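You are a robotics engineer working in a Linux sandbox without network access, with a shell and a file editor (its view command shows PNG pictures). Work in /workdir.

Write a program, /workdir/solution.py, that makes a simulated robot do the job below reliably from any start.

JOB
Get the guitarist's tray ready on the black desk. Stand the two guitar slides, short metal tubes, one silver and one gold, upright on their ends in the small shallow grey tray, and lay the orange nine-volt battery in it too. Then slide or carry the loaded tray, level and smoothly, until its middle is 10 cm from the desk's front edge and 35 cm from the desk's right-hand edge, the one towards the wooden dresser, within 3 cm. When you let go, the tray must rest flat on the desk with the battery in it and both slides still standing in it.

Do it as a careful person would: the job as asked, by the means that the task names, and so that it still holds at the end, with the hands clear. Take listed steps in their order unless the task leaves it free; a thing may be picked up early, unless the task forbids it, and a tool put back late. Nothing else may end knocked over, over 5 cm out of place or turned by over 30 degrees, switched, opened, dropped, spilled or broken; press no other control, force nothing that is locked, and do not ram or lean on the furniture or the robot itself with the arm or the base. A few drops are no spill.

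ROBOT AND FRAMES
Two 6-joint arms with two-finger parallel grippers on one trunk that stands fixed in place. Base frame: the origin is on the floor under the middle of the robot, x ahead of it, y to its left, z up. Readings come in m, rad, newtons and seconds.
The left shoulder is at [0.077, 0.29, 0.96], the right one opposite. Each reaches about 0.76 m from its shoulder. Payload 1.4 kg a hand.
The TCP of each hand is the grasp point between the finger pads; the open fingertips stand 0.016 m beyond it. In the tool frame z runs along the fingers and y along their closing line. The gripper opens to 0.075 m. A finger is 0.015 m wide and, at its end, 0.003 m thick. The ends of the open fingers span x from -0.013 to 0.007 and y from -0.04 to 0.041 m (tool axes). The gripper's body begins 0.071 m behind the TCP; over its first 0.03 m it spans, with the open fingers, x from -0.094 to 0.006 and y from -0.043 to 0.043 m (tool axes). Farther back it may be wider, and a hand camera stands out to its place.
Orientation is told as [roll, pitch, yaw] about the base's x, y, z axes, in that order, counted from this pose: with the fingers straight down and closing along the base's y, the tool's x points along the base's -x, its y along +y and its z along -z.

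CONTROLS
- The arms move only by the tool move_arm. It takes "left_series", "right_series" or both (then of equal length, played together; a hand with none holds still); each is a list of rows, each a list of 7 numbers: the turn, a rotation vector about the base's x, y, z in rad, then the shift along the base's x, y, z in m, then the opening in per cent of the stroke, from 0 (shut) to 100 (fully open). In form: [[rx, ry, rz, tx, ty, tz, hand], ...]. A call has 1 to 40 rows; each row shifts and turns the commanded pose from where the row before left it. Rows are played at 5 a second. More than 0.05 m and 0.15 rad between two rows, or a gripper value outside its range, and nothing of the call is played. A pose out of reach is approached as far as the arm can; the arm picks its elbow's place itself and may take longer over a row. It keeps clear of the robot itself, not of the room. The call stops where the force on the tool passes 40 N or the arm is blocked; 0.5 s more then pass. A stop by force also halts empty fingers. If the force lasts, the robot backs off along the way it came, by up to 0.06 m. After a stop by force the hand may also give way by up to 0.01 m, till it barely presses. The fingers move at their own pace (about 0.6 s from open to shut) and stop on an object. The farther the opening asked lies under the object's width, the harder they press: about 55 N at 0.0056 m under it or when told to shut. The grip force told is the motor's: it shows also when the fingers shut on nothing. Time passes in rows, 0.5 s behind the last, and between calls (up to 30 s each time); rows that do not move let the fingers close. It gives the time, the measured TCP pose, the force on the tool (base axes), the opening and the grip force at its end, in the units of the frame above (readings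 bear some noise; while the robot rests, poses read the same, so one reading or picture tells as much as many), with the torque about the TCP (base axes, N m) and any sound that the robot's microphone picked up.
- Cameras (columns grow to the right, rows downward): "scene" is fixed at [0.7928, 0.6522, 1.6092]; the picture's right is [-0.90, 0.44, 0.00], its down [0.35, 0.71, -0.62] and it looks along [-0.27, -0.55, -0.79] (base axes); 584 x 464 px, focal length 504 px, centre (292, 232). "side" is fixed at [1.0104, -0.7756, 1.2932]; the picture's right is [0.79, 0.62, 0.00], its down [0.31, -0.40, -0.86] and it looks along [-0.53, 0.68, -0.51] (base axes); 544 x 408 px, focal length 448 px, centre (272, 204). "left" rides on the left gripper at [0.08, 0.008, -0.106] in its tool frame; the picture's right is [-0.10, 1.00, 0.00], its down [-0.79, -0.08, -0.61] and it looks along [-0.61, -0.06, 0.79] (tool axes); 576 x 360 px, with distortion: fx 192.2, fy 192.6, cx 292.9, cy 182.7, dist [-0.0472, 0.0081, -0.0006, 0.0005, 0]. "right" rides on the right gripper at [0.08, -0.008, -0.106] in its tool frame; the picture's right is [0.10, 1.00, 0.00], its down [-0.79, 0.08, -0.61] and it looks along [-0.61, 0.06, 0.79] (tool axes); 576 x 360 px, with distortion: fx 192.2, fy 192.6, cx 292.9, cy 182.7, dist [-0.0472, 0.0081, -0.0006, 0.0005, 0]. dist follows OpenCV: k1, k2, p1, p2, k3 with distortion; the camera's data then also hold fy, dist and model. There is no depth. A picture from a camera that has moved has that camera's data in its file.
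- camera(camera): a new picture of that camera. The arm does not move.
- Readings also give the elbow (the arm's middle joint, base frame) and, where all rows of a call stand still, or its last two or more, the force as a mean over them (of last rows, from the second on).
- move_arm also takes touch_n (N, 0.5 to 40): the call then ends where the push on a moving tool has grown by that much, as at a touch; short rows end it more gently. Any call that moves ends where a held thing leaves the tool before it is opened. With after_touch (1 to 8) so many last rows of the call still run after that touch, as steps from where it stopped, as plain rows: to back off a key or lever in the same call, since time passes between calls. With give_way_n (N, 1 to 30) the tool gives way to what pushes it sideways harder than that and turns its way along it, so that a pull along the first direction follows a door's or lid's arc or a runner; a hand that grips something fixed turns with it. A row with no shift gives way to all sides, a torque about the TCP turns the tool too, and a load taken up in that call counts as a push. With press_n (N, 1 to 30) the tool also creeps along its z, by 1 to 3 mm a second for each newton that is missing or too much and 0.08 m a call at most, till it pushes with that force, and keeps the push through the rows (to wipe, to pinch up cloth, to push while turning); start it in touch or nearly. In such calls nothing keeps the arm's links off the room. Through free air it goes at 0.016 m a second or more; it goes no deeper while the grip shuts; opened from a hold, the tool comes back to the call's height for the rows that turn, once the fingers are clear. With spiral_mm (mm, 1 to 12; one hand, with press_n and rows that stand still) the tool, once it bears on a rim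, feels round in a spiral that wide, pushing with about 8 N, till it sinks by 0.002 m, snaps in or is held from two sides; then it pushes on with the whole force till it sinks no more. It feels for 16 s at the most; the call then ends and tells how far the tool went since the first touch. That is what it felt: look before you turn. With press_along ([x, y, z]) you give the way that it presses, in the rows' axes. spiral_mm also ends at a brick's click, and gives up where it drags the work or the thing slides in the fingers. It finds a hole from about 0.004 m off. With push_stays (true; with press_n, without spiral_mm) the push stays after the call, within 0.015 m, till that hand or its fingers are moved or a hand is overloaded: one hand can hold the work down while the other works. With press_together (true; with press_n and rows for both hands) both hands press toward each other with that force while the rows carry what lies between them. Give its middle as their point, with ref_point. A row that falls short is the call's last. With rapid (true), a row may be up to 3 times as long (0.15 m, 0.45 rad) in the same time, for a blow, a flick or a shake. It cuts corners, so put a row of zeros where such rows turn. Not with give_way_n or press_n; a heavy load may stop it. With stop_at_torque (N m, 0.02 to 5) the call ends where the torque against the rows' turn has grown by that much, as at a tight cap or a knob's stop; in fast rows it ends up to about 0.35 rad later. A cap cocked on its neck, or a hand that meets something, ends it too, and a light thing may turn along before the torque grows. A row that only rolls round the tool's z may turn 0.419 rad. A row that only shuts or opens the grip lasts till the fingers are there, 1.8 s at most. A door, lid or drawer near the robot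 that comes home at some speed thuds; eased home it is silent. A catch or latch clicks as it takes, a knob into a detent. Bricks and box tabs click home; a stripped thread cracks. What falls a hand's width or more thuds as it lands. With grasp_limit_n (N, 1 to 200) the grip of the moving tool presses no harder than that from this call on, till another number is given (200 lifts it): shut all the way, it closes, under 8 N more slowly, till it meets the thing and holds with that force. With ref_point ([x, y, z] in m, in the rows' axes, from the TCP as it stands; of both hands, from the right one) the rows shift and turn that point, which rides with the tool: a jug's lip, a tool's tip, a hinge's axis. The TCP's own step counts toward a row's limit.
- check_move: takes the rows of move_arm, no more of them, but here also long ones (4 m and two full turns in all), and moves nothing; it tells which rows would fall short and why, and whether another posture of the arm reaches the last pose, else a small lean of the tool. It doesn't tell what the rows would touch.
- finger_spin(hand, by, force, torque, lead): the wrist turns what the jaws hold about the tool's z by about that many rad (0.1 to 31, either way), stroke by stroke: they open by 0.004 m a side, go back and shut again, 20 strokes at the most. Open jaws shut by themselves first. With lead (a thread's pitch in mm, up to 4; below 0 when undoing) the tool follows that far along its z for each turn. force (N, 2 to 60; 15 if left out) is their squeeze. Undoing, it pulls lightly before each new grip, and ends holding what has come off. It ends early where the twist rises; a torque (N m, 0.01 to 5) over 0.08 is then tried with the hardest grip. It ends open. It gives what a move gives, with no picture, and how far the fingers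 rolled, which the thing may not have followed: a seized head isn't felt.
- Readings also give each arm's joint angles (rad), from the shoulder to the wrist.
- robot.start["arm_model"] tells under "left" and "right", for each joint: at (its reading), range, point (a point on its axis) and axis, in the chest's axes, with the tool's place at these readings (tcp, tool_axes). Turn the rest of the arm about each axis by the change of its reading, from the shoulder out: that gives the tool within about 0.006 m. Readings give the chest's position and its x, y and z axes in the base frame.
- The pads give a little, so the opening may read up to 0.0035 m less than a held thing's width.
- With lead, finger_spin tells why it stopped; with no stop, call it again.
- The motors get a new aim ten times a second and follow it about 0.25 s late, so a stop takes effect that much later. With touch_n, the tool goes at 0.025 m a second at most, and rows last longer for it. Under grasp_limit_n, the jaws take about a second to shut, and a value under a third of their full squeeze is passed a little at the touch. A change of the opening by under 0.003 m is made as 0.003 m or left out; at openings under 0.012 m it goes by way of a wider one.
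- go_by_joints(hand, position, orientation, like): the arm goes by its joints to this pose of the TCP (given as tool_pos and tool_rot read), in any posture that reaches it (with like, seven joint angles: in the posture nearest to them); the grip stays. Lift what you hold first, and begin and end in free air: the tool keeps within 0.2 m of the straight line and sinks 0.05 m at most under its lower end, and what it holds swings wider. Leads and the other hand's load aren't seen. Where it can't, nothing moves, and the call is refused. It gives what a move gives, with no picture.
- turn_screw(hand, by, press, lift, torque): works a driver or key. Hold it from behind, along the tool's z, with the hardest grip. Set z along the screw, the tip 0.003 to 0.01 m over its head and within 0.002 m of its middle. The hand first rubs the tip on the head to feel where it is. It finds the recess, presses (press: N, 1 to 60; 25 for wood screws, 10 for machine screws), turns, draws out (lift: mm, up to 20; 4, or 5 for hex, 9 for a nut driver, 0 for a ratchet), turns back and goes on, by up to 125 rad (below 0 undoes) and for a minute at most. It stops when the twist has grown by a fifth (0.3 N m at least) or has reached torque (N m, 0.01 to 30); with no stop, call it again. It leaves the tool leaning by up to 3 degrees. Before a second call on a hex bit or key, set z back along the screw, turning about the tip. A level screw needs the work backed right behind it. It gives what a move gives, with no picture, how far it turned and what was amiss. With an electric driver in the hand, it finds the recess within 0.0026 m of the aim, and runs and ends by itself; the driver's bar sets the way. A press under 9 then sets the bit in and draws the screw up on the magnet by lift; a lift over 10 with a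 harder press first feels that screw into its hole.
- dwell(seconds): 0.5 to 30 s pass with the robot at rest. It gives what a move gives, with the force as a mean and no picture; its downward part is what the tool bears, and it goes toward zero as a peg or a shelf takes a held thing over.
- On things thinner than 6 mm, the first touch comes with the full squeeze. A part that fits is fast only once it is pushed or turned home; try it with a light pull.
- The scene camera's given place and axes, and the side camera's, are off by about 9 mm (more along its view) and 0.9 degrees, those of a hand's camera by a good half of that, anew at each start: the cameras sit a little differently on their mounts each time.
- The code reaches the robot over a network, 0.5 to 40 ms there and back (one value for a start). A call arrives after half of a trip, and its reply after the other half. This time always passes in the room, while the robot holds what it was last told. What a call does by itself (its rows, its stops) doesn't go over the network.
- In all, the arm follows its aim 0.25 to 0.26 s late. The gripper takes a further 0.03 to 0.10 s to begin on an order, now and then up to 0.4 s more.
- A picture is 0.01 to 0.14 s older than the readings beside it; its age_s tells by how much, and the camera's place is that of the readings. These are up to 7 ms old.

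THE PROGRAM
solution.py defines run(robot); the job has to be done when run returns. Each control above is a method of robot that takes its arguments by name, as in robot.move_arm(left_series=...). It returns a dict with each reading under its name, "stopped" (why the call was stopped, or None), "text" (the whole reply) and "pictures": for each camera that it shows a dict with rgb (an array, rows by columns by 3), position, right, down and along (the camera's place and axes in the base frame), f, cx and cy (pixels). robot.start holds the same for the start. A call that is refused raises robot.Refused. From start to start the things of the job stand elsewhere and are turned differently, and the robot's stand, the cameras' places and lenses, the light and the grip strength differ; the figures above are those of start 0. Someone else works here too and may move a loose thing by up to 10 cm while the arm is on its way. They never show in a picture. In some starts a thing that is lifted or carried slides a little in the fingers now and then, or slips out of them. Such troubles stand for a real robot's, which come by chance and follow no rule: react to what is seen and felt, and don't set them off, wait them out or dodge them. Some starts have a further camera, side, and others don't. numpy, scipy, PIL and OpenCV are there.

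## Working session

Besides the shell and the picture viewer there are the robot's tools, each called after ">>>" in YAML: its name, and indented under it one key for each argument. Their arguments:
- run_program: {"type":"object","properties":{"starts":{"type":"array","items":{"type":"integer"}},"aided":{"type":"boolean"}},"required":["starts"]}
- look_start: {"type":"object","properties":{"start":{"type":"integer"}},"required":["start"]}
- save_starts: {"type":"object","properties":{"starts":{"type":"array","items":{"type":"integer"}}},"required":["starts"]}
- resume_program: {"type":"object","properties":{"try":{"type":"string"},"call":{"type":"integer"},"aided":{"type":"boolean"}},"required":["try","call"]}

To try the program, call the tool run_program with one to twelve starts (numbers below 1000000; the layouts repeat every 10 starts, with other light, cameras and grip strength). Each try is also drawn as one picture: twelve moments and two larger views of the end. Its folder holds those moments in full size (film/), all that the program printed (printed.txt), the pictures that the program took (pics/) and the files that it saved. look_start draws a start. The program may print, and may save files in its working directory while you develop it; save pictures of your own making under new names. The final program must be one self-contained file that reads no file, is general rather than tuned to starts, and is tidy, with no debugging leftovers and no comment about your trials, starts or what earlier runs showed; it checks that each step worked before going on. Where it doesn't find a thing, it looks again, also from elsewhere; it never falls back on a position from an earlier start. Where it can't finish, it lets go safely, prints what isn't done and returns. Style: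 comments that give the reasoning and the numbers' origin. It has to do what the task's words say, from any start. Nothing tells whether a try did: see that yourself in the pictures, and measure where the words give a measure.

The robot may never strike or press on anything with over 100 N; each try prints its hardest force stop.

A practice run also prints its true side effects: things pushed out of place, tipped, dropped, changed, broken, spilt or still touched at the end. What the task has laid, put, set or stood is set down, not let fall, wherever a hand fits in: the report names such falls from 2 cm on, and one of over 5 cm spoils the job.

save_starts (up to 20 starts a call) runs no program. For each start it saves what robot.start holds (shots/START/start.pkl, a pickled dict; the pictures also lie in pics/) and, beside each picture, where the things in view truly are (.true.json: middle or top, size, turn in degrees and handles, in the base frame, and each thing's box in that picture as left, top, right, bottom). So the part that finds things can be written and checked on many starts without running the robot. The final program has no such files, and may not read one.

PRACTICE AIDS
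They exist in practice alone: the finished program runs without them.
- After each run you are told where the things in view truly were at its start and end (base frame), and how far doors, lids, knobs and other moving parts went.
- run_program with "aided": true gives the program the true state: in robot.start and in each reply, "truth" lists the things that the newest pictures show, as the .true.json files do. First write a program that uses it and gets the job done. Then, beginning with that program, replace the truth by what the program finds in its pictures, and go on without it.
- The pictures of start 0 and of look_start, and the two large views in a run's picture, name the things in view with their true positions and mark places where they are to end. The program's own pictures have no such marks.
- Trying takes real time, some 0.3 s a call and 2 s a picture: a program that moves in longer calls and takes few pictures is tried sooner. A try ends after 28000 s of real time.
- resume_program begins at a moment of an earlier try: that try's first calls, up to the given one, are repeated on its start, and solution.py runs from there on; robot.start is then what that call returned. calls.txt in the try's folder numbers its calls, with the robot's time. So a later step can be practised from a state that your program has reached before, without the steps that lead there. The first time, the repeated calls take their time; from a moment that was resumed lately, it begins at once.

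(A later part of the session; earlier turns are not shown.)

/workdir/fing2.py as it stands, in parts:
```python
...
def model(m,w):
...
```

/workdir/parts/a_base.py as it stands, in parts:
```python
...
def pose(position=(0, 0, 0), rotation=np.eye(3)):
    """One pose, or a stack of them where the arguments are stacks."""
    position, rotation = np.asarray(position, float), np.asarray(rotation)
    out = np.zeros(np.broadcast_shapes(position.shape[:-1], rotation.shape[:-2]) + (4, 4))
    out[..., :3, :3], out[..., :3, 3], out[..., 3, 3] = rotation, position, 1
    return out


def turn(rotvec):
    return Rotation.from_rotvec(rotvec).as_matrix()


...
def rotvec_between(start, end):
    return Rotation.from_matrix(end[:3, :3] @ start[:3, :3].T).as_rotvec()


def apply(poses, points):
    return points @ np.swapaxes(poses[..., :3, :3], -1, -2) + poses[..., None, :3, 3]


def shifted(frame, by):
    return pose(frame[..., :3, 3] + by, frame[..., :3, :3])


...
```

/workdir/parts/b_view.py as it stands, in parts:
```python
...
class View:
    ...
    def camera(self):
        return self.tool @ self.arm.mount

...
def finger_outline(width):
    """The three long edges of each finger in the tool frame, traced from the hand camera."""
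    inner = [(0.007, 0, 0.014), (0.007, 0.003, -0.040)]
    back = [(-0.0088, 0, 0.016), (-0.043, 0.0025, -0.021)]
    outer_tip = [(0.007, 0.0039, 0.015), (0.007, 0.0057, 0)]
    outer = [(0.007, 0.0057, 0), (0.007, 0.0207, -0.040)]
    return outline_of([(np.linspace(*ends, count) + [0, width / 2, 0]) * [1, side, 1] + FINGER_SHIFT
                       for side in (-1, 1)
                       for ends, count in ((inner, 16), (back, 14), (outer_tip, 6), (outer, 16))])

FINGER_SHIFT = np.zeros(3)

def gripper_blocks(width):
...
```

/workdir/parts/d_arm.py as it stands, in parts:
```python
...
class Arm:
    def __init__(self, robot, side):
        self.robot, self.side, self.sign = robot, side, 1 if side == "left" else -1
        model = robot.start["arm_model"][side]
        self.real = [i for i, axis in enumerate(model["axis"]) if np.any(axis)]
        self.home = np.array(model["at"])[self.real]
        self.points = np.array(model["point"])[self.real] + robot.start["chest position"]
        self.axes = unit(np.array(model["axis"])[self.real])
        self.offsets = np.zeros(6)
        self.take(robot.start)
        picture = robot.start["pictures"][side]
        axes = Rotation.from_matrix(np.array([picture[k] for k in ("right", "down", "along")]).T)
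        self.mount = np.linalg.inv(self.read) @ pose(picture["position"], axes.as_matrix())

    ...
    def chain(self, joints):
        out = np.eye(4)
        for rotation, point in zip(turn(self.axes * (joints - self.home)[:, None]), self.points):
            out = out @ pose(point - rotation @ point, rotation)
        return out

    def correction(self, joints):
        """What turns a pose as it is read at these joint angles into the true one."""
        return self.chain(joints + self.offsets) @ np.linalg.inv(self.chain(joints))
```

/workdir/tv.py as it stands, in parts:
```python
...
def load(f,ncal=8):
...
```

```bash
cd /workdir; cat exp3.py devlog.py tv.py
```

```text
import numpy as np
from scipy.spatial.transform import Rotation as Rot
R0=np.diag([-1.,1,-1])
def rot(rpy): return Rot.from_euler('xyz',rpy).as_matrix()@R0
def lean(yaw,tilt): return Rot.from_euler('yz',[-tilt,yaw]).as_matrix()@R0
def run(robot):
    cmd={h:[np.array(robot.start[h+'_tool_pos']),rot(robot.start[h+'_tool_rot'])] for h in('left','right')}
    def go(h,p,R,op=100,step=0.03,**k):
        p0,Ra=cmd[h]; p=np.array(p,float)
        d=p-p0; w=Rot.from_matrix(R@Ra.T).as_rotvec()
        n=int(max(1,np.ceil(np.linalg.norm(d)/step),np.ceil(np.linalg.norm(w)/0.12)))
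        rows=[list(w/n)+list(d/n)+[op]]*n
        r=robot.move_arm(**{h+'_series':rows},**k); cmd[h]=[p,R]
        if r['stopped'] or np.linalg.norm(r[h+'_tool_pos']-p)>.015: print('go',h,np.round(p,3),'err',np.round(1000*(r[h+'_tool_pos']-p),1),r['stopped'],r['text'][:200])
        return r
    def cam(h): robot.camera(camera=h)
    T=robot.start['truth']
    tray=np.array([t for t in T if t['name']=='cell tray'][0]['centre'])
    bat=np.array([t for t in T if t['name']=='nine volt battery'][0]['centre'])
    sl=[np.array(c) for c in sorted([t['centre'] for t in T if t['name']=='guitar slide'],key=lambda c:c[1])]
    D=np.radians
    def rad(h,p): return np.arctan2(p[1]-(.3 if h=='left' else -.3),p[0]-.06)
    def tl(h,p): return D(np.clip((np.hypot(p[1]-(.3 if h=='left' else -.3),p[0]-.06)-.47)*250+5,20,55))
    SURVEY=[(.38,.14,.95,-15,12),(.42,.04,.94,-30,30),(.48,.02,.89,-20,38),(.47,.10,.90,5,28),(.42,.16,.91,20,18),(.46,.24,.90,0,22),(.44,.30,.95,-20,35),(.38,.30,.92,0,15)]
    go('right',[0.33,-0.26,0.98],R0)
    for h,s in (('left',1),('right',-1)):
        for x,y,z,yaw,t in SURVEY: go(h,[x,s*y,z],lean(s*D(yaw),D(t))); cam(h)
        for o,zs in ((bat,(.83,)),(sl[1],(.85,)),(sl[0],(.88,.84)),(tray,(.85,.82))) if h=='left' else ((tray,(.85,.82)),(sl[0],(.85,))):
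            R=lean(rad(h,o),tl(h,o))
            go(h,[o[0],o[1],.89],R,60)
            for z in zs: go(h,[o[0],o[1],z],R,60); cam(h)
            go(h,[o[0],o[1],.89],R,60)
        go(h,[0.36,s*0.28,0.96],lean(0,D(15)))


# ---- development wrapper (not part of the final program) ----
import pickle as _pickle, time as _time
class _Spy:
    def __init__(s, robot):
        s._r = robot; s.start = robot.start; s.Refused = robot.Refused; s.log = []
    def __getattr__(s, name):
        def call(**k):
            r = getattr(s._r, name)(**k); s.log.append((name, k, r)); return r
        return call
_run = run
def run(robot):
    spy = _Spy(robot); t = _time.process_time()
    try:
        _run(spy)
    finally:
        print('cpu', round(_time.process_time() - t, 1))
        _pickle.dump((dict(robot.start), spy.log), open('log.pkl', 'wb'))
import pickle,glob,sys,time
from functools import cached_property
for f in ('a_base','b_view','c_calib','d_arm'): exec(open(f'parts/{f}.py').read())
np.set_printoptions(suppress=True,linewidth=200,precision=1)
class Rb: pass
def load(f,ncal=8):
    S,log=pickle.load(open(f,'rb')); rb=Rb(); rb.start=S
    arms={h:Arm(rb,h) for h in('left','right')}; V={h:[] for h in arms}
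    for n,k,r in log:
        if n=='move_arm':
            for a in arms.values(): a.take(r)
        elif k['camera'] in arms:
            v=View(arms[k['camera']],r['pictures'][k['camera']]); v.truth=r.get('truth'); v.rgb=r['pictures'][k['camera']]['rgb']; V[k['camera']].append(v)
    info={}
    for h,a in arms.items():
        m0=a.mount; s=fit_mount(a,V[h][:ncal]); sh=a.mount[:3,3]-m0[:3,3]; n=fit_joints(a,V[h][:ncal]); info[h]=(s,sh,n,rotvec_between(m0,a.mount))
    return arms,V,info
OUT={'guitar slide':slide_outline,'cell tray':tray_outline,'nine volt battery':battery_outline}
def refine(v,name,T,sd=.003):
    o=OUT[name](apply(np.linalg.inv(T),v.camera[:3,3][None])[0])
    mk=lambda x: pose(T[:3,3]+x[...,:3],turn_z(x[...,3]*(name!='guitar slide'))@T[:3,:3])
    def sc(X,e=None):
        s,px=v.edge_support(mk(X),o,e); return (s*sample(v.free,px)).mean(-1)
    b=cv2.GaussianBlur(v.edges,(0,0),1.5)
    x,s=climb(lambda X:sc(X,b),np.zeros(4),[sd,sd,sd,.03],800,4)
    x,s=climb(sc,x,[.002,.002,.002,.02],400,10)
    vis=sample(v.free,v.edge_support(mk(x)[None],o)[1]).mean()
    return x,s/max(vis,.01),vis,mk(x),o
if __name__=='__main__':
  R=[]
  for f in sorted(glob.glob('runs/004*/log.pkl')):
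    t=time.time(); arms,V,info=load(f)
    for h,a in arms.items():
        print(f[9:15],h[0],'%.2f'%info[h][0],info[h][1]*1e3,info[h][2],np.degrees(a.offsets),np.degrees(info[h][3]),end=' ')
        E=[]
        for i,v in enumerate(V[h]):
            for th in v.truth:
                if th['name'] not in OUT: continue
                T=pose(th['centre'],turn_z(np.radians(th['yaw']))); d=np.linalg.norm(T[:3,3]-v.camera[:3,3])
                if d>.3: continue
                x,s,vis,_,_=refine(v,th['name'],T)
                if vis>.8: R.append((f[9:15],h,i,th['name'],d,x,s,v.tool,T)); E.append(x[:3]*1e3)
        print('err',np.median(E,0),'mad',np.median(np.abs(E-np.median(E,0)),0))
  pickle.dump(R,open('tmp/R.pkl','wb'))
```

```bash
cd /workdir; cat gt2.py; echo ------; cat tm2.py; echo -----; cat kin.py; echo ----; sed -n 1,80p gt.py
```

```text
from tv import *
GT=pickle.load(open('tmp/GT.pkl','rb'))
for f in ('runs/004_start8/log.pkl','runs/004_start5/log.pkl'):
    g=GT[f]
    for i,h in enumerate(g['side']):
        if (h=='left')!=('8' in f): continue
        T=g['C'][i]@np.linalg.inv(g['mount'][h]); r=g['read'][i]
        print(h[0],np.degrees(g['q'][i]).round(),'dp',1e3*(T[:3,3]-r[:3,3]),'rot base',np.degrees(rotvec_between(r,T)),'tool',np.degrees(r[:3,:3].T@rotvec_between(r,T)),'sd',1e3*g['sd'][i].max().round(4))
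for n in OUT:
    e=np.array([(np.linalg.norm(o[1])/np.linalg.norm(o[2]-g['C'][o[0]][:3,3])-1,o[4]) for g in GT.values() for o in g['obs'] if o[3]==n and np.linalg.norm(o[1])<.25])
    print(n,len(e),'range bias %',np.percentile(e[:,0]*100,[10,50,90]),'score',np.percentile(e[:,1]*100,[2,10,50,90]))
------
from tv import *
DATA=pickle.load(open('tmp/DATA.pkl','rb'))
def setup(d):
    a=Arm.__new__(Arm); a.home,a.points,a.axes=d['home'],d['points'],d['axes']; P=d['pairs']
    return a,np.concatenate([np.full(len(p[2]),p[0]) for p in P]),np.concatenate([np.full(len(p[2]),p[1]) for p in P]),[np.concatenate([p[k] for p in P]) for k in(2,3)]
# x: joints 6, tool rot 3 (about tcp), mount shift 3, base shift 3, base rot about tcp 3
def fit(d,sig):
    a,I,J,rays=setup(d); use=sig>0
    oi=np.array([o[0] for o in d['obs']]); oc=np.array([o[1] for o in d['obs']]); oP=np.array([o[2] for o in d['obs']]); ow=np.array([1/(.0015*(o[4]/.17)**2*(.5 if o[3]=='cell tray' else 1)) for o in d['obs']])
    def res(y):
        x=np.zeros(18); x[use]=y; a.offsets=x[:6]
        T=np.array([a.correction(q)@r@pose(x[9:12],turn(x[6:9])) for q,r in zip(d['q'],d['read'])]); T[:,:3,3]+=x[12:15]; T[:,:3,:3]=turn(x[15:])@T[:,:3,:3]
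        C=T@d['mount']
        u,v=(np.einsum("nij,nj->ni", C[k, :3, :3], r) for k, r in zip((I,J), rays)); b=unit(C[I,:3,3]-C[J,:3,3]); c=np.cross(b,u),np.cross(b,v)
        return 192*(c[0]*v).sum(1)/np.sqrt((c[0]**2+c[1]**2).sum(1)), np.einsum('nij,nj->ni',C[oi,:3,:3],oc)+C[oi,:3,3]-oP, x, T
    y=np.zeros(use.sum())
    for tol in (8,4,2,1,.6,.6):
        e,o,_,_=res(y); w=1/(1+(e/tol)**2)/tol; w2=ow/np.sqrt(1+(np.linalg.norm(o,axis=1)*ow/(4*tol))**2)
        def f(y): e,o,_,_=res(y); return np.r_[.5*w*e,(o*w2[:,None]).ravel(),y/sig[use]]
        y=least_squares(f,y,x_scale=sig[use],max_nfev=4).x
    e,o,x,T=res(y); return x,np.mean(np.log1p((e/.5)**2)[np.abs(e)<3]),np.median(np.linalg.norm(o,axis=1))*1e3,(T[:,:3,3]-np.array(d['read'])[:,:3,3])
M={'joints':[.06]*6+[.008]*3+[.005]*3+[0]*6,'toolrot':[0]*6+[.06]*3+[.005]*3+[.005]*3+[0]*3,'baserot':[0]*6+[.008]*3+[.005]*3+[.005]*3+[.06]*3,'wrist+shift':[0,0,0,.06,.06,.06]+[.008]*3+[.005]*3+[.02]*3+[0]*3}
if __name__=='__main__':
  out={}
  for k,s in M.items():
    r=out[k]=[fit(d,np.array(s)) for d in DATA]; print(k,'epi %.3f'%np.mean([x[1] for x in r]),'obj %.2f'%np.mean([x[2] for x in r]),np.array([x[2] for x in r]))
  for k in ('joints','toolrot'):
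    for d,x in zip(DATA,out[k]): print(d['n'],np.degrees(x[0][:6]) if k=='joints' else 1e3*x[0][12:15],np.degrees(x[0][6:9]),1e3*x[0][9:12],'tcp',1e3*x[3].mean(0),1e3*x[3].std(0))
-----
import numpy as np
from scipy.spatial.transform import Rotation as Rot
from scipy.optimize import least_squares
R0=np.diag([-1.,1,-1])
def rot(rpy): return Rot.from_euler('xyz',rpy).as_matrix()@R0
def lean(yaw,tilt): return Rot.from_euler('yz',[-tilt,yaw]).as_matrix()@R0
def rod(w):
    import cv2
    return cv2.Rodrigues(np.asarray(w,float))[0]
class Kin:
    def __init__(s,start,h):
        m=start['arm_model'][h]; k=[0,1,3,4,5,6]
        s.at=np.array(m['at'])[k]; s.rng=np.array(m['range'])[k]; s.pt=np.array(m['point'])[k]+start['chest position']; s.ax=np.array(m['axis'])[k]
        s.tcp=np.array(m['tcp'])+start['chest position']; s.R=np.array(m['tool_axes']).T
    def fk(s,q,full=False):
        R=np.eye(3);t=np.zeros(3);P=[];A=[]
        for i in range(6):
            P.append(R@s.pt[i]+t);A.append(R@s.ax[i])
            r=rod(s.ax[i]*(q[i]-s.at[i])); t=t+R@(s.pt[i]-r@s.pt[i]); R=R@r
        if full: return R@s.tcp+t,R@s.R,np.array(P),np.array(A)
        return R@s.tcp+t,R@s.R
    def ik(s,p,R,q0=None):
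        def f(q):
            a,b=s.fk(q); return np.r_[a-p,0.3*Rot.from_matrix(b@R.T).as_rotvec()]
        r=least_squares(f,s.at if q0 is None else q0,bounds=(s.rng[:,0],s.rng[:,1]),xtol=1e-5,ftol=1e-6)
        return r.x,np.linalg.norm(r.fun)
----
# per-picture true camera poses: free-pose BA + object contours at their true places
from tv import *
def tracks(V):
    sift=cv2.SIFT_create(1500,contrastThreshold=0.01); F=[]
    for v in V:
        g=cv2.normalize(v.colour.mean(2),None,0,255,cv2.NORM_MINMAX,cv2.CV_8U)
        k,d=sift.detectAndCompute(g,cv2.erode(v.free,np.ones((9,9))).astype(np.uint8)); r=v.rays([x.pt for x in k]); F.append((r[:,:2]/r[:,2:],np.sqrt(d/d.sum(1,keepdims=True))))
    par={}
    def find(a):
        while par.setdefault(a,a)!=a: a=par[a]
        return a
    for i in range(len(V)):
        for j in range(i):
            m=np.array([(a.queryIdx,a.trainIdx) for a,b in cv2.BFMatcher().knnMatch(F[i][1],F[j][1],2) if a.distance<.8*b.distance])
            if len(m)<15: continue
            E,ok=cv2.findEssentialMat(F[i][0][m[:,0]],F[j][0][m[:,1]],np.eye(3),cv2.RANSAC,.999,.8/192); ok=ok[:,0]>0
            if ok.sum()<18: continue
            for u,w in m[ok]: par[find((i,u))]=find((j,w))
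    tr={}
    for a in list(par): tr.setdefault(find(a),[]).append(a)
    tr=[t for t in tr.values() if len(t)>=2 and len(set(i for i,_ in t))==len(t)]
    return np.array([i for t in tr for i,_ in t]),np.array([k for k,t in enumerate(tr) for _ in t]),np.array([F[i][0][u] for t in tr for i,u in t])
def ba(C0,I,J,U,obs):
    n=len(C0); m=J.max()+1; th=np.zeros((n,6)); sig=np.tile([.03]*3+[.015]*3,n)
    first=np.zeros(m,int); first[J[::-1]]=np.arange(len(J))[::-1]
    X=C0[I[first],:3,3]+.5*np.einsum('nij,nj->ni',C0[I[first],:3,:3],np.c_[U[first],np.ones(m)])
    oi=np.array([o[0] for o in obs]); oc=np.array([o[1] for o in obs]); oP=np.array([o[2] for o in obs])
    for it in range(30):
        R=turn(th[:,:3])@C0[:,:3,:3]; t=C0[:,:3,3]+th[:,3:]
        def lin(I,P,U):
            d=P-t[I]; q=np.einsum('nij,ni->nj',R[I],d); z=np.maximum(q[:,2],.02); r=(q[:,:2]/z[:,None]-U)*192
            Pm=np.zeros((len(I),2,3)); Pm[:,0,0]=Pm[:,1,1]=192/z; Pm[:,:,2]=-192*q[:,:2]/z[:,None]**2
            Jx=Pm@R[I].transpose(0,2,1); Jc=np.zeros((len(I),2,n,6)); Jc[np.arange(len(I)),:,I]=np.concatenate([np.cross(Jx,d[:,None,:]),-Jx],2)
            return r,Jx,Jc.reshape(len(I),2,-1)
        r,Jx,Jc=lin(I,X[J],U); s=max(.5,6*.75**it); w=1/(1+(r**2).sum(1)/s**2)/s**2
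        V=np.zeros((m,3,3)); np.add.at(V,J,w[:,None,None]*Jx.transpose(0,2,1)@Jx); V+=np.eye(3)*(20 if it<5 else 1)
        W=np.zeros((m,3,6*n)); np.add.at(W,J,w[:,None,None]*Jx.transpose(0,2,1)@Jc)
        gx=np.zeros((m,3)); np.add.at(gx,J,w[:,None]*np.einsum('nij,ni->nj',Jx,r))
        r2,_,Jc2=lin(oi,oP,oc[:,:2]/oc[:,2:]); w2=2/(1+(r2**2).sum(1)/(2*s)**2)/s**2
        Jf=np.r_[Jc*np.sqrt(w)[:,None,None],Jc2*np.sqrt(w2)[:,None,None]].reshape(-1,6*n); rf=np.r_[r*np.sqrt(w)[:,None],r2*np.sqrt(w2)[:,None]].ravel()
        Vi=np.linalg.inv(V); Y=Vi@W; H=Jf.T@Jf+np.diag(1/sig**2)-W.reshape(-1,6*n).T@Y.reshape(-1,6*n)
        d=np.zeros(6*n) if it<3 else -np.linalg.solve(H,Jf.T@rf+th.ravel()/sig**2-np.einsum('mij,mi->j',Y,gx))
        X-=np.einsum('mij,mj->mi',Vi,gx)+Y@d; th+=d.reshape(n,6)
    return pose(t,R),np.sqrt(np.diag(np.linalg.inv(H))).reshape(n,6),np.median(np.linalg.norm(r2,axis=1))
if __name__=='__main__':
  GT={}
  for f in sorted(glob.glob('runs/004*/log.pkl')):
    arms,VV,info=load(f); V=VV['left']+VV['right']; I,J,U=tracks(V)
    for v in V: v.camera=shifted(pose(v.read[:3,3]+[0,0,.007],v.tool[:3,:3])@v.arm.mount,0)
    for rep in range(2):
        obs=[]
        for i,v in enumerate(V):
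            for th in v.truth:
                if th['name'] not in OUT: continue
                T=pose(th['centre'],turn_z(np.radians(th['yaw']))); d=np.linalg.norm(T[:3,3]-v.camera[:3,3])
                if d>.4: continue
                x,s,vis,T2,_=refine(v,th['name'],T,.006 if rep==0 else .002)
                if vis>.8 and s>.4: obs.append((i,apply(np.linalg.inv(v.camera),T2[None,:3,3])[0],T[:3,3],th['name'],s,x))
        C,sd,med=ba(np.array([v.camera for v in V]),I,J,U,obs)
        for v,c in zip(V,C): v.camera=c
    print(f,len(obs),med,np.median(sd,0)*1e3)
    GT[f]=dict(C=C,sd=sd,obs=obs,q=[v.joints for v in V],read=[v.read for v in V],side=[v.arm.side for v in V],mount={h:pose(rotation=turn(-info[h][3]))@a.mount for h,a in arms.items()},shift={h:info[h][1] for h in arms},kin={h:(a.home,a.points,a.axes) for h,a in arms.items()})
  pickle.dump(GT,open('tmp/GT.pkl','wb'))
```

```bash
cd /workdir; cat > gt3.py <<'EOF'
from tv import *
GT=pickle.load(open('tmp/GT.pkl','rb'))
# direct fit of error models to the per-picture true camera poses
def fit(g,h,sig,show=False):
    a=Arm.__new__(Arm); a.home,a.points,a.axes=g['kin'][h]; idx=[i for i,s in enumerate(g['side']) if s==h]; use=sig>0
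    def res(y):
        x=np.zeros(15); x[use]=y; a.offsets=x[:6]; out=[]
        for i in idx:
            T=shifted(a.correction(g['q'][i])@g['read'][i],x[12:15]); C=T@pose(x[9:12],turn(x[6:9]))@g['mount'][h]
            out.append(np.r_[rotvec_between(g['C'][i],C),C[:3,3]-g['C'][i][:3,3]])
        return np.array(out),x
    W=1/np.array([.003]*3+[.0015]*3)
    y=least_squares(lambda y:np.r_[(res(y)[0]*W).ravel(),y/sig[use]],np.zeros(use.sum()),loss='soft_l1').x
    r,x=res(y); return r,x,a
M={'joints':[.1]*6+[.01]*3+[.005]*3+[0]*3,'wrist+shift':[0,0,0,.1,.1,.1]+[.01]*3+[.005]*3+[.03]*3,'all':[.1]*6+[.01]*3+[.005]*3+[.03]*3}
for k,s in M.items():
    print(k); R=[]
    for f,g in GT.items():
        for h in('left','right'):
            r,x,a=fit(g,h,np.array(s)); R.append(r)
            i0=[i for i,s_ in enumerate(g['side']) if s_==h][0]
            tcp=apply(a.chain(a.joints if 0 else g['q'][i0])[None]*0+np.linalg.inv(a.chain(g['q'][i0])),g['read'][i0][None,:3,3])[0][0]
            e=apply(a.correction(a.home),tcp[None])[0]-tcp
            print(' ',f[14],h[0],np.degrees(x[:6]),'mnt',1e3*x[9:12],'shift',1e3*x[12:],'home err',1e3*(e+x[12:]),'rms %.2f %.1f'%(np.degrees(np.sqrt((r[:,:3]**2).mean())),1e3*np.sqrt((r[:,3:]**2).mean())))
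    R=np.concatenate(R); print('  med',np.degrees(np.median(np.abs(R[:,:3]),0))*10,1e3*np.median(np.abs(R[:,3:]),0))
EOF
python3 gt3.py
```

```text
joints
  0 l [-0.5 -0.2  0.5 -1.5 -1.8 -0.9] mnt [  2.8   0.8 -10. ] shift [0. 0. 0.] home err [ 2.7 -3.7 -1.1] rms 0.16 0.9
  0 r [ 0.1 -0.7  1.3 -2.7 -1.  -0.1] mnt [  2.6  -1.1 -10.7] shift [0. 0. 0.] home err [ 3.7  5.7 -3.2] rms 0.15 1.4
  1 l [-1.2  2.  -2.3  3.6 -1.2  1.3] mnt [-5.6  0.5 -6.8] shift [0. 0. 0.] home err [-2.3  3.9  1.6] rms 0.20 1.8
  1 r [-0.2  0.5 -0.7 -0.4 -0.7  1. ] mnt [ 0.9 -1.4 -9.9] shift [0. 0. 0.] home err [2.6 4.7 0.5] rms 0.17 0.7
  2 l [ 0.1  0.6 -0.8  0.9  1.2 -0.7] mnt [-1.2 -2.4 -6.6] shift [0. 0. 0.] home err [1.3 3.3 0.2] rms 0.26 0.9
  2 r [ 0.5 -0.2  0.  -0.9  0.8 -2.2] mnt [ 2.3  0.6 -7.1] shift [0. 0. 0.] home err [2.9 0.5 0.3] rms 0.15 0.9
  3 l [-0.1  0.7 -0.8  0.9 -0.3 -0.6] mnt [-2.7  1.2 -8.2] shift [0. 0. 0.] home err [-0.3  0.2  1.1] rms 0.12 0.5
  3 r [-0.5  2.1 -3.8  5.3  1.  -1.1] mnt [-3.5  4.7 -1.9] shift [0. 0. 0.] home err [-1.3 -9.6  6.8] rms 0.18 1.8
  4 l [ 0.5 -0.4  0.7 -1.4 -0.2 -0.7] mnt [ 2.6  5.  -9.5] shift [0. 0. 0.] home err [ 0.8 -3.7 -1.4] rms 0.16 1.5
  4 r [-0.3  0.6 -1.5  3.   2.4 -1.4] mnt [ 0.1 10.2 -3.8] shift [0. 0. 0.] home err [  1.3 -11.7   3.6] rms 0.30 2.5
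  5 l [-0.5  0.3  0.3 -0.2 -1.  -1.8] mnt [-1.9 -0.4 -6.3] shift [0. 0. 0.] home err [-0.3  1.5 -2.5] rms 0.19 0.8
  5 r [ 1.  -2.1  3.1 -5.3  0.9  0.2] mnt [  6.6   1.3 -11.8] shift [0. 0. 0.] home err [ 6.2  6.2 -5. ] rms 0.20 2.3
  7 l [ 0.3 -1.3  1.4 -3.3 -0.3  1.2] mnt [ 7.5 -0.  -9. ] shift [0. 0. 0.] home err [ 5.  -7.5  0.2] rms 0.22 2.3
  7 r [-0.6  1.5 -2.   3.5 -0.1  0.2] mnt [-4.4 -0.6 -3.5] shift [0. 0. 0.] home err [-4.6 -4.4  2.3] rms 0.15 1.4
  8 l [-1.1  3.  -2.8  5.3  0.1 -1.8] mnt [-9.1 -0.9 -3.8] shift [0. 0. 0.] home err [-4.4 12.4 -1.5] rms 0.21 3.0
  8 r [ 0.2 -0.2 -0.  -0.3  0.3 -2.8] mnt [ 0.9  2.9 -7.8] shift [0. 0. 0.] home err [ 1.1 -1.5  0.4] rms 0.22 1.0
  med [0.9 1.  1.1] [0.6 0.9 0.6]
wrist+shift
  0 l [ 0.   0.   0.  -1.3 -1.7 -0.4] mnt [ 3.3  2.3 -6.6] shift [-1.   3.7  2.3] home err [ 1.2 -2.9  2.2] rms 0.19 0.9
  0 r [ 0.   0.   0.  -2.1 -1.  -0.2] mnt [-0.8 -0.  -5.6] shift [-8.6 -3.   1.4] home err [-2.1  3.6  0.4] rms 0.15 0.6
  1 l [ 0.   0.   0.   3.3 -1.1  2.3] mnt [ 1.4  2.2 -8. ] shift [17.3  2.8 -1.9] home err [3.9 5.3 1. ] rms 0.19 1.0
  1 r [ 0.   0.   0.  -0.6 -0.8  1.2] mnt [ 1.3  0.2 -6.4] shift [ 1.3 -2.7  3.2] home err [1.8 1.6 3.2] rms 0.17 0.9
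  2 l [ 0.   0.   0.   0.7  1.2 -0.9] mnt [-2.3 -0.3 -9.2] shift [ 1.3 -4.  -3.4] home err [ 0.6  1.2 -3.4] rms 0.25 0.9
  2 r [ 0.   0.   0.  -1.2  0.7 -2.7] mnt [-0.5  1.1 -4.9] shift [-5.5  2.4  2.4] home err [-0.2  1.   1.4] rms 0.14 0.8
  3 l [ 0.   0.   0.   0.7 -0.3 -0.5] mnt [-0.8  0.5 -7. ] shift [4.  0.4 1. ] home err [0.9 1.4 1.6] rms 0.12 0.7
  3 r [ 0.   0.   0.   3.6  1.1 -0.7] mnt [-0.2  2.  -9.2] shift [15.3  4.7 -2.3] home err [ 6.5 -8.3 -0.5] rms 0.18 1.2
  4 l [ 0.   0.   0.  -1.3 -0.4 -1.2] mnt [-2.  -2.6 -8.3] shift [-6.1  5.7 -1. ] home err [-2.   3.2 -1.7] rms 0.16 1.1
  4 r [ 0.   0.   0.   2.2  2.6 -1.2] mnt [ 2.4 -1.2 -4.9] shift [ 3.2 11.   2.1] home err [ 1.7 -1.8  2.3] rms 0.31 1.3
  5 l [ 0.   0.   0.   0.4 -1.  -1.3] mnt [-0.1  0.8 -7. ] shift [ 3.7  1.8 -3.1] home err [ 0.6  1.5 -2.4] rms 0.21 0.7
  5 r [ 0.   0.   0.  -4.3  0.8 -0.7] mnt [ 0.2  0.2 -5.9] shift [-19.8   3.3   2.2] home err [-2.7  9.8 -0.5] rms 0.17 0.6
  7 l [ 0.   0.   0.  -3.2 -0.3  0.9] mnt [ 2.3  2.4 -5. ] shift [-12.4  -0.1   3.7] home err [-1.6 -9.1  2. ] rms 0.20 0.9
  7 r [ 0.   0.   0.   3.  -0.1  0.7] mnt [-0.5  0.7 -5.3] shift [11.9 -3.1 -1.5] home err [ 0.1 -6.2  1. ] rms 0.14 0.7
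  8 l [ 0.   0.   0.   5.5  0.  -0.7] mnt [-1.6 -3.6 -7.8] shift [22.4  4.2 -8.3] home err [ 3.5 17.4 -3.9] rms 0.22 0.9
  8 r [ 0.   0.   0.  -0.5  0.4 -3. ] mnt [-0.  -0.3 -7.2] shift [-2.9  4.5  1.1] home err [-0.5  2.2  0.7] rms 0.21 0.8
  med [1.1 0.9 1.1] [0.5 0.6 0.6]
all
  0 l [-0.8  0.4  0.3 -1.9 -1.8 -1.1] mnt [ 0.6  0.2 -6.9] shift [-5.5  0.5  4.9] home err [ 0.3 -3.4  1.3] rms 0.15 0.7
  0 r [-0.1  0.2  0.8 -3.1 -1.  -0.3] mnt [-0.6  0.8 -4.6] shift [-9.  -3.1  7.1] home err [-0.7  3.9  1.6] rms 0.15 0.5
  1 l [-0.6  0.7  0.8  1.8 -1.2  1.9] mnt [ 0.5  0.1 -6.9] shift [13.9  1.4  6.5] home err [4.4 5.1 2.1] rms 0.18 0.6
  1 r [-0.2  0.8 -0.3 -1.1 -0.8  1. ] mnt [ 1.1  0.1 -6.5] shift [-1.8 -2.1  6.7] home err [2.1 3.7 4. ] rms 0.17 0.6
  2 l [-0.   0.8 -0.3  0.3  1.2 -0.9] mnt [-1.9 -0.  -7.7] shift [-1.2 -3.7  1.8] home err [ 1.   0.2 -0.9] rms 0.25 0.6
  2 r [ 0.1  0.5 -1.1 -0.5  0.7 -2.6] mnt [-0.2 -0.  -5.3] shift [-7.2  1.9  0.6] home err [-0.4  2.1  1.7] rms 0.14 0.5
  3 l [ 0.   0.6  0.6 -0.4 -0.2 -0.5] mnt [-0.1  0.3 -5.6] shift [3.2 1.2 9.1] home err [2.8 0.9 4.3] rms 0.12 0.4
  3 r [-0.2  1.4 -0.   2.3  1.1 -0.9] mnt [ 0.1  2.5 -5.2] shift [10.1  4.4 10.1] home err [ 7.2 -5.   4.5] rms 0.18 0.7
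  4 l [ 0.8 -0.3 -0.3 -0.7 -0.3 -0.5] mnt [-0.8  0.2 -9.2] shift [-2.7  8.6 -4.3] home err [-1.4  2.9 -2.4] rms 0.16 0.6
  4 r [-0.8  0.9  0.4  0.8  2.5 -1.9] mnt [ 0.6  0.9 -5.5] shift [-2.2 13.7  8.8] home err [2.2 0.2 2. ] rms 0.29 0.9
  5 l [-0.2  0.   0.7 -0.3 -1.  -1.5] mnt [-0.7 -0.8 -6.4] shift [3.2 1.6 0.3] home err [ 1.   2.4 -2.2] rms 0.20 0.7
  5 r [-0.1  0.   0.6 -4.9  0.7 -0.8] mnt [ 0.2  0.8 -5.4] shift [-19.6   3.7   5.1] home err [-2.4  9.7 -0.2] rms 0.17 0.6
  7 l [-0.7  0.6 -0.6 -3.1 -0.5  0.3] mnt [ 0.2  0.1 -5.3] shift [-17.7  -2.2   4. ] home err [-2.5 -9.1  1.3] rms 0.18 0.5
  7 r [ 0.   0.4 -0.8  3.4 -0.1  0.7] mnt [-0.4  0.1 -5.7] shift [10.2 -3.1 -2.6] home err [-0.  -5.7  1. ] rms 0.14 0.6
  8 l [ 0.2  0.2 -0.   5.3  0.  -0.5] mnt [-0.6 -2.6 -7. ] shift [23.  5. -6.] home err [ 4.1 16.6 -2.8] rms 0.23 0.8
  8 r [-0.3  0.3 -0.5 -0.2  0.3 -3.2] mnt [-0.4 -0.1 -7.6] shift [-4.7  5.7 -0. ] home err [-1.   2.7  0.5] rms 0.21 0.7
  med [0.9 0.9 1.1] [0.5 0.5 0.4]
```

```bash
cd /workdir; python3 - <<'EOF'
import re
s=open('parts/a_base.py').read()
if 'cached_property' not in s: s='from functools import cached_property\n\n'+s
open('parts/a_base.py','w').write(s)
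s=open('parts/b_view.py').read()
s=s.replace('''    inner = [(0.007, 0, 0.014), (0.007, 0.003, -0.040)]
    back = [(-0.0088, 0, 0.016), (-0.043, 0.0025, -0.021)]
    outer_tip = [(0.007, 0.0039, 0.015), (0.007, 0.0057, 0)]
    outer = [(0.007, 0.0057, 0), (0.007, 0.0207, -0.040)]
''','''    inner = [(0.007, 0, 0.0085), (0.007, 0.003, -0.0455)]
    back = [(-0.0088, 0, 0.0105), (-0.043, 0.0025, -0.0265)]
    outer_tip = [(0.007, 0.0039, 0.0095), (0.007, 0.0057, -0.0055)]
    outer = [(0.007, 0.0057, -0.0055), (0.007, 0.0207, -0.0455)]
''').replace(" + FINGER_SHIFT\n","\n").replace("FINGER_SHIFT = np.zeros(3)\n","")
open('parts/b_view.py','w').write(s)
s=open('parts/d_arm.py').read()
s=s.replace('''        return self.chain(joints + self.offsets) @ np.linalg.inv(self.chain(joints))''','''        ahead = self.home * [0, 1, 1, 1, 1, 0]
        drift = (self.chain(ahead + self.offsets) - self.chain(ahead))[:3] @ np.r_[self.home_tcp, 1]
        return shifted(self.chain(joints + self.offsets), -drift) @ np.linalg.inv(self.chain(joints))''')
s=s.replace('''        self.offsets = np.zeros(6)''','''        self.home_tcp = np.array(model["tcp"]) + robot.start["chest position"]
        self.offsets = np.zeros(6)''')
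open('parts/d_arm.py','w').write(s)
EOF
cat > gt4.py <<'EOF'
import tv
from tv import *
GT=pickle.load(open('tmp/GT.pkl','rb'))
E=[]
for f,g in GT.items():
    t=time.time(); arms,VV,info=load(f); V=VV['left']+VV['right']
    for h,a in arms.items():
        e=np.array([np.r_[np.degrees(rotvec_between(c,v.camera)),1e3*(v.camera[:3,3]-c[:3,3])] for v,c in zip(V,g['C']) if v.arm is a])
        print(f[14],h[0],np.degrees(a.offsets),'mnt',1e3*info[h][1],info[h][2],'surv',e[:8].mean(0),'hover',e[8:].mean(0),'sd',e.std(0)); E.append(np.r_[e[:8].mean(0),e[8:].mean(0)])
print(np.mean(E,0)); print(np.std(E,0), time.time()-t)
EOF
python3 gt4.py
```

```text
0 l [ 0.   0.3 -0.  -1.7 -2.5 -1.1] mnt [ -1.3 -10.6   4.5] (1239, 2071) surv [-0.3 -0.1 -0.9 -2.3  0.5 -1.9] hover [-0.6 -0.3 -1.1 -4.4 -1.3 -1.3] sd [0.2 0.2 0.2 1.6 1.3 0.8]
0 r [ 0.  -0.  -0.  -2.  -1.3 -0.2] mnt [ 4.2 -1.8  0.2] (851, 1526) surv [ 0.  -0.  -0.1 -1.1 -0.2 -1. ] hover [ 0.2 -0.3  0.1 -1.7 -0.  -0.4] sd [0.2 0.2 0.2 0.6 0.6 0.7]
1 l [-0.   0.3  0.1  2.3 -1.5  1.1] mnt [-5.6  2.4 -2.1] (686, 1646) surv [ 0.1 -0.5 -1.1 -2.8  1.6 -3.4] hover [-0.1 -0.7 -1.4 -2.9 -0.5 -2.1] sd [0.2 0.2 0.2 1.2 1.4 1.1]
1 r [-0.   0.1 -0.  -0.9 -1.3  1.3] mnt [ 4.  -0.1  1.2] (1022, 1765) surv [ 0.4  0.   0.  -3.2 -1.2 -3.6] hover [ 0.5 -0.2  0.2 -3.3  0.6 -2.5] sd [0.1 0.2 0.1 0.5 1.  1.1]
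2 l [ 0.   0.1  0.   0.6  0.7 -0.8] mnt [ 1.8  0.9 -7.6] (857, 1666) surv [-0.3 -0.1 -0.   0.2  1.  -2.7] hover [-0.8 -0.2 -0.1  0.6  0.7 -2. ] sd [0.4 0.1 0.2 1.1 1.1 0.9]
2 r [ 0.   0.1 -0.  -1.   0.4 -2.2] mnt [ 5.7 -3.4  0.2] (974, 1814) surv [ 0.3  0.7 -0.4  0.3  0.8 -0.9] hover [ 0.3  0.6 -0.2 -0.1  0.1 -0.1] sd [0.1 0.1 0.1 0.5 1.  0.7]
3 l [-0.   0.2  0.1  0.2 -0.5 -0.6] mnt [-3.6  2.7  1.6] (922, 1644) surv [-0.2 -0.4  0.  -2.4 -0.6 -4.7] hover [-0.2 -0.6 -0.1 -2.6 -0.8 -3.4] sd [0.1 0.1 0.2 0.6 0.4 0.8]
3 r [-0.   0.2  0.2  3.2  0.5 -0.4] mnt [ 2.  -0.6  8. ] (1061, 1862) surv [ 0.5 -0.  -0.  -0.9 -3.7 -5.5] hover [ 0.9 -0.3  0.1  0.7 -1.5 -3.4] sd [0.2 0.2 0.1 1.  1.3 1.5]
4 l [ 0.   0.3  0.1 -0.9 -0.5 -0.4] mnt [10.9 -3.4 -1.5] (1208, 2162) surv [ 0.2  1.1  0.9  1.5 -4.5 -0.2] hover [ 0.2  1.1  0.7  0.5 -3.2 -1.1] sd [0.1 0.1 0.2 1.6 1.1 0.6]
4 r [-0.   0.3  0.1  2.2  1.2 -1.2] mnt [7.1 2.2 6.1] (868, 1605) surv [ 0.8  1.2  0.4  7.8 -3.9 -2.6] hover [ 1.   1.   0.5  4.5 -2.2 -1.2] sd [0.1 0.2 0.2 1.7 1.  1.7]
5 l [ 0.   0.2  0.   0.5 -1.7 -1.4] mnt [-0.8 -1.5  5.9] (893, 1621) surv [-0.2  0.5 -0.3 -1.6  0.8  1.5] hover [-0.5  0.4 -0.4 -2.8  0.1  0.9] sd [0.2 0.1 0.1 0.7 0.8 0.8]
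5 r [-0.  -0.1 -0.1 -3.7  0.3 -0.2] mnt [ 3.3 -3.6 -8.4] (869, 1678) surv [ 0.5  0.6 -0.2  2.5 -1.9  0.9] hover [ 0.4  0.6 -0.1  2.2 -0.6  1.1] sd [0.1 0.1 0.2 0.6 0.6 0.6]
7 l [ 0.   0.1 -0.1 -3.2 -1.   0.2] mnt [-1.3  0.3  5.2] (794, 1621) surv [-0.5 -0.2 -0.9  0.1  1.8 -1. ] hover [-0.7 -0.3 -1.1 -1.2  0.8 -0.1] sd [0.2 0.1 0.2 1.4 0.8 1. ]
7 r [ 0.   0.1  0.1  2.9 -0.4  1.1] mnt [ 3.6  2.1 -9.5] (709, 1415) surv [ 0.6  0.5 -0.2  0.3  0.8 -0.7] hover [ 0.6  0.6 -0.1 -0.2  1.  -0.2] sd [0.1 0.1 0.1 0.6 0.8 0.6]
8 l [ 0.   0.3  0.2  4.7 -0.3 -0.7] mnt [ 3.7  3.7 -1.1] (1030, 1837) surv [-0.5 -0.3 -0.1 -1.6 -0.8  0.3] hover [-1.  -0.2 -0.2  0.9 -1.6 -0.4] sd [0.4 0.1 0.1 1.9 1.  1. ]
8 r [ 0.   0.3  0.1 -0.5 -0.3 -2.4] mnt [ 1.   2.2 -2.7] (833, 1768) surv [ 0.7  0.9 -0.3  1.2 -1.8 -1.8] hover [ 0.7  0.8 -0.2 -0.3  0.1 -2.7] sd [0.1 0.1 0.2 0.8 1.  0.9]
[ 0.1  0.2 -0.2 -0.1 -0.7 -1.7  0.1  0.1 -0.2 -0.6 -0.5 -1.2]
[0.4 0.5 0.5 2.6 1.9 1.9 0.6 0.6 0.6 2.2 1.2 1.4] 2.48337459564209
```

```bash
cd /workdir; cat mont.py; python3 - <<'EOF'
import pickle,numpy as np,cv2
from mont import mont
S,log=pickle.load(open('runs/004_start3/log.pkl','rb'))
P=[(k['camera'],r['pictures'][k['camera']]['rgb']) for n,k,r in log if n=='camera']
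L=[p for c,p in P if c=='left'][:8]; R=[p for c,p in P if c=='right'][:8]
ims=[np.ascontiguousarray(p[::-1,::-1,::-1]) for p in L+R]
rows=[np.hstack(ims[i:i+4]) for i in range(0,16,4)]
cv2.imwrite('tmp/m.png',cv2.resize(np.vstack(rows),None,fx=.8,fy=.8,interpolation=cv2.INTER_AREA))
print(S['truth'])
EOF
```

```text
import sys,cv2,numpy as np
def mont(ims,cols,out,scale=1):
    ims=[cv2.resize(i,None,fx=scale,fy=scale,interpolation=cv2.INTER_CUBIC if scale>1 else cv2.INTER_AREA) if scale!=1 else i for i in ims]
    h=max(i.shape[0] for i in ims);w=max(i.shape[1] for i in ims)
    rows=(len(ims)+cols-1)//cols
    M=np.zeros((rows*h,cols*w,3),np.uint8)
    for k,i in enumerate(ims):
        M[(k//cols)*h:(k//cols)*h+i.shape[0],(k%cols)*w:(k%cols)*w+i.shape[1]]=i
    cv2.imwrite(out,M)
if __name__=='__main__':
    out,cols,scale=sys.argv[1],int(sys.argv[2]),float(sys.argv[3])
    mont([cv2.imread(f) for f in sys.argv[4:]],cols,out,scale)
[{'name': 'guitar slide', 'centre': [0.555, 0.094, 0.785], 'size': [0.025, 0.025, 0.05], 'yaw': -159.0, 'tilt': 0, 'foot_top_z': [0.76, 0.81]}, {'name': 'cell tray', 'centre': [0.555, -0.005, 0.767], 'size': [0.125, 0.075, 0.014], 'yaw': -90.0, 'tilt': 0, 'foot_top_z': [0.76, 0.774]}, {'name': 'guitar slide', 'centre': [0.56, 0.214, 0.785], 'size': [0.025, 0.025, 0.05], 'yaw': -104.0, 'tilt': 0, 'foot_top_z': [0.76, 0.81]}, {'name': 'nine volt battery', 'centre': [0.541, 0.277, 0.768], 'size': [0.048, 0.026, 0.017], 'yaw': -146.0, 'tilt': 0, 'foot_top_z': [0.76, 0.777]}, {'name': 'desk top', 'top': [0.545, -0.015, 0.76], 'size': [1.04, 0.14], 'yaw': -90.0}, {'name': 'acoustic guitar low e tuning peg', 'centre': [0.31, -0.494, 1.045], 'handles': [[0.31, -0.494, 1.045]], 'moves': 'turns', 'axis': [0.39, 0.92, 0.01], 'pivot': [0.303, -0.512,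 1.045], 'now': 0.0, 'shut_open': [-720.0, 720.0]}, {'name': 'acoustic guitar a string tuning peg', 'centre': [0.319, -0.498, 1.084], 'handles': [[0.32, -0.498, 1.084]], 'moves': 'turns', 'axis': [0.39, 0.92, 0.01], 'pivot': [0.312, -0.516, 1.084], 'now': 0.0, 'shut_open': [-720.0, 720.0]}, {'name': 'acoustic guitar d string tuning peg', 'centre': [0.329, -0.503, 1.124], 'handles': [[0.329, -0.502, 1.124]], 'moves': 'turns', 'axis': [0.39, 0.92, 0.01], 'pivot': [0.321, -0.521, 1.124], 'now': 0.0, 'shut_open': [-720.0, 720.0]}]
```

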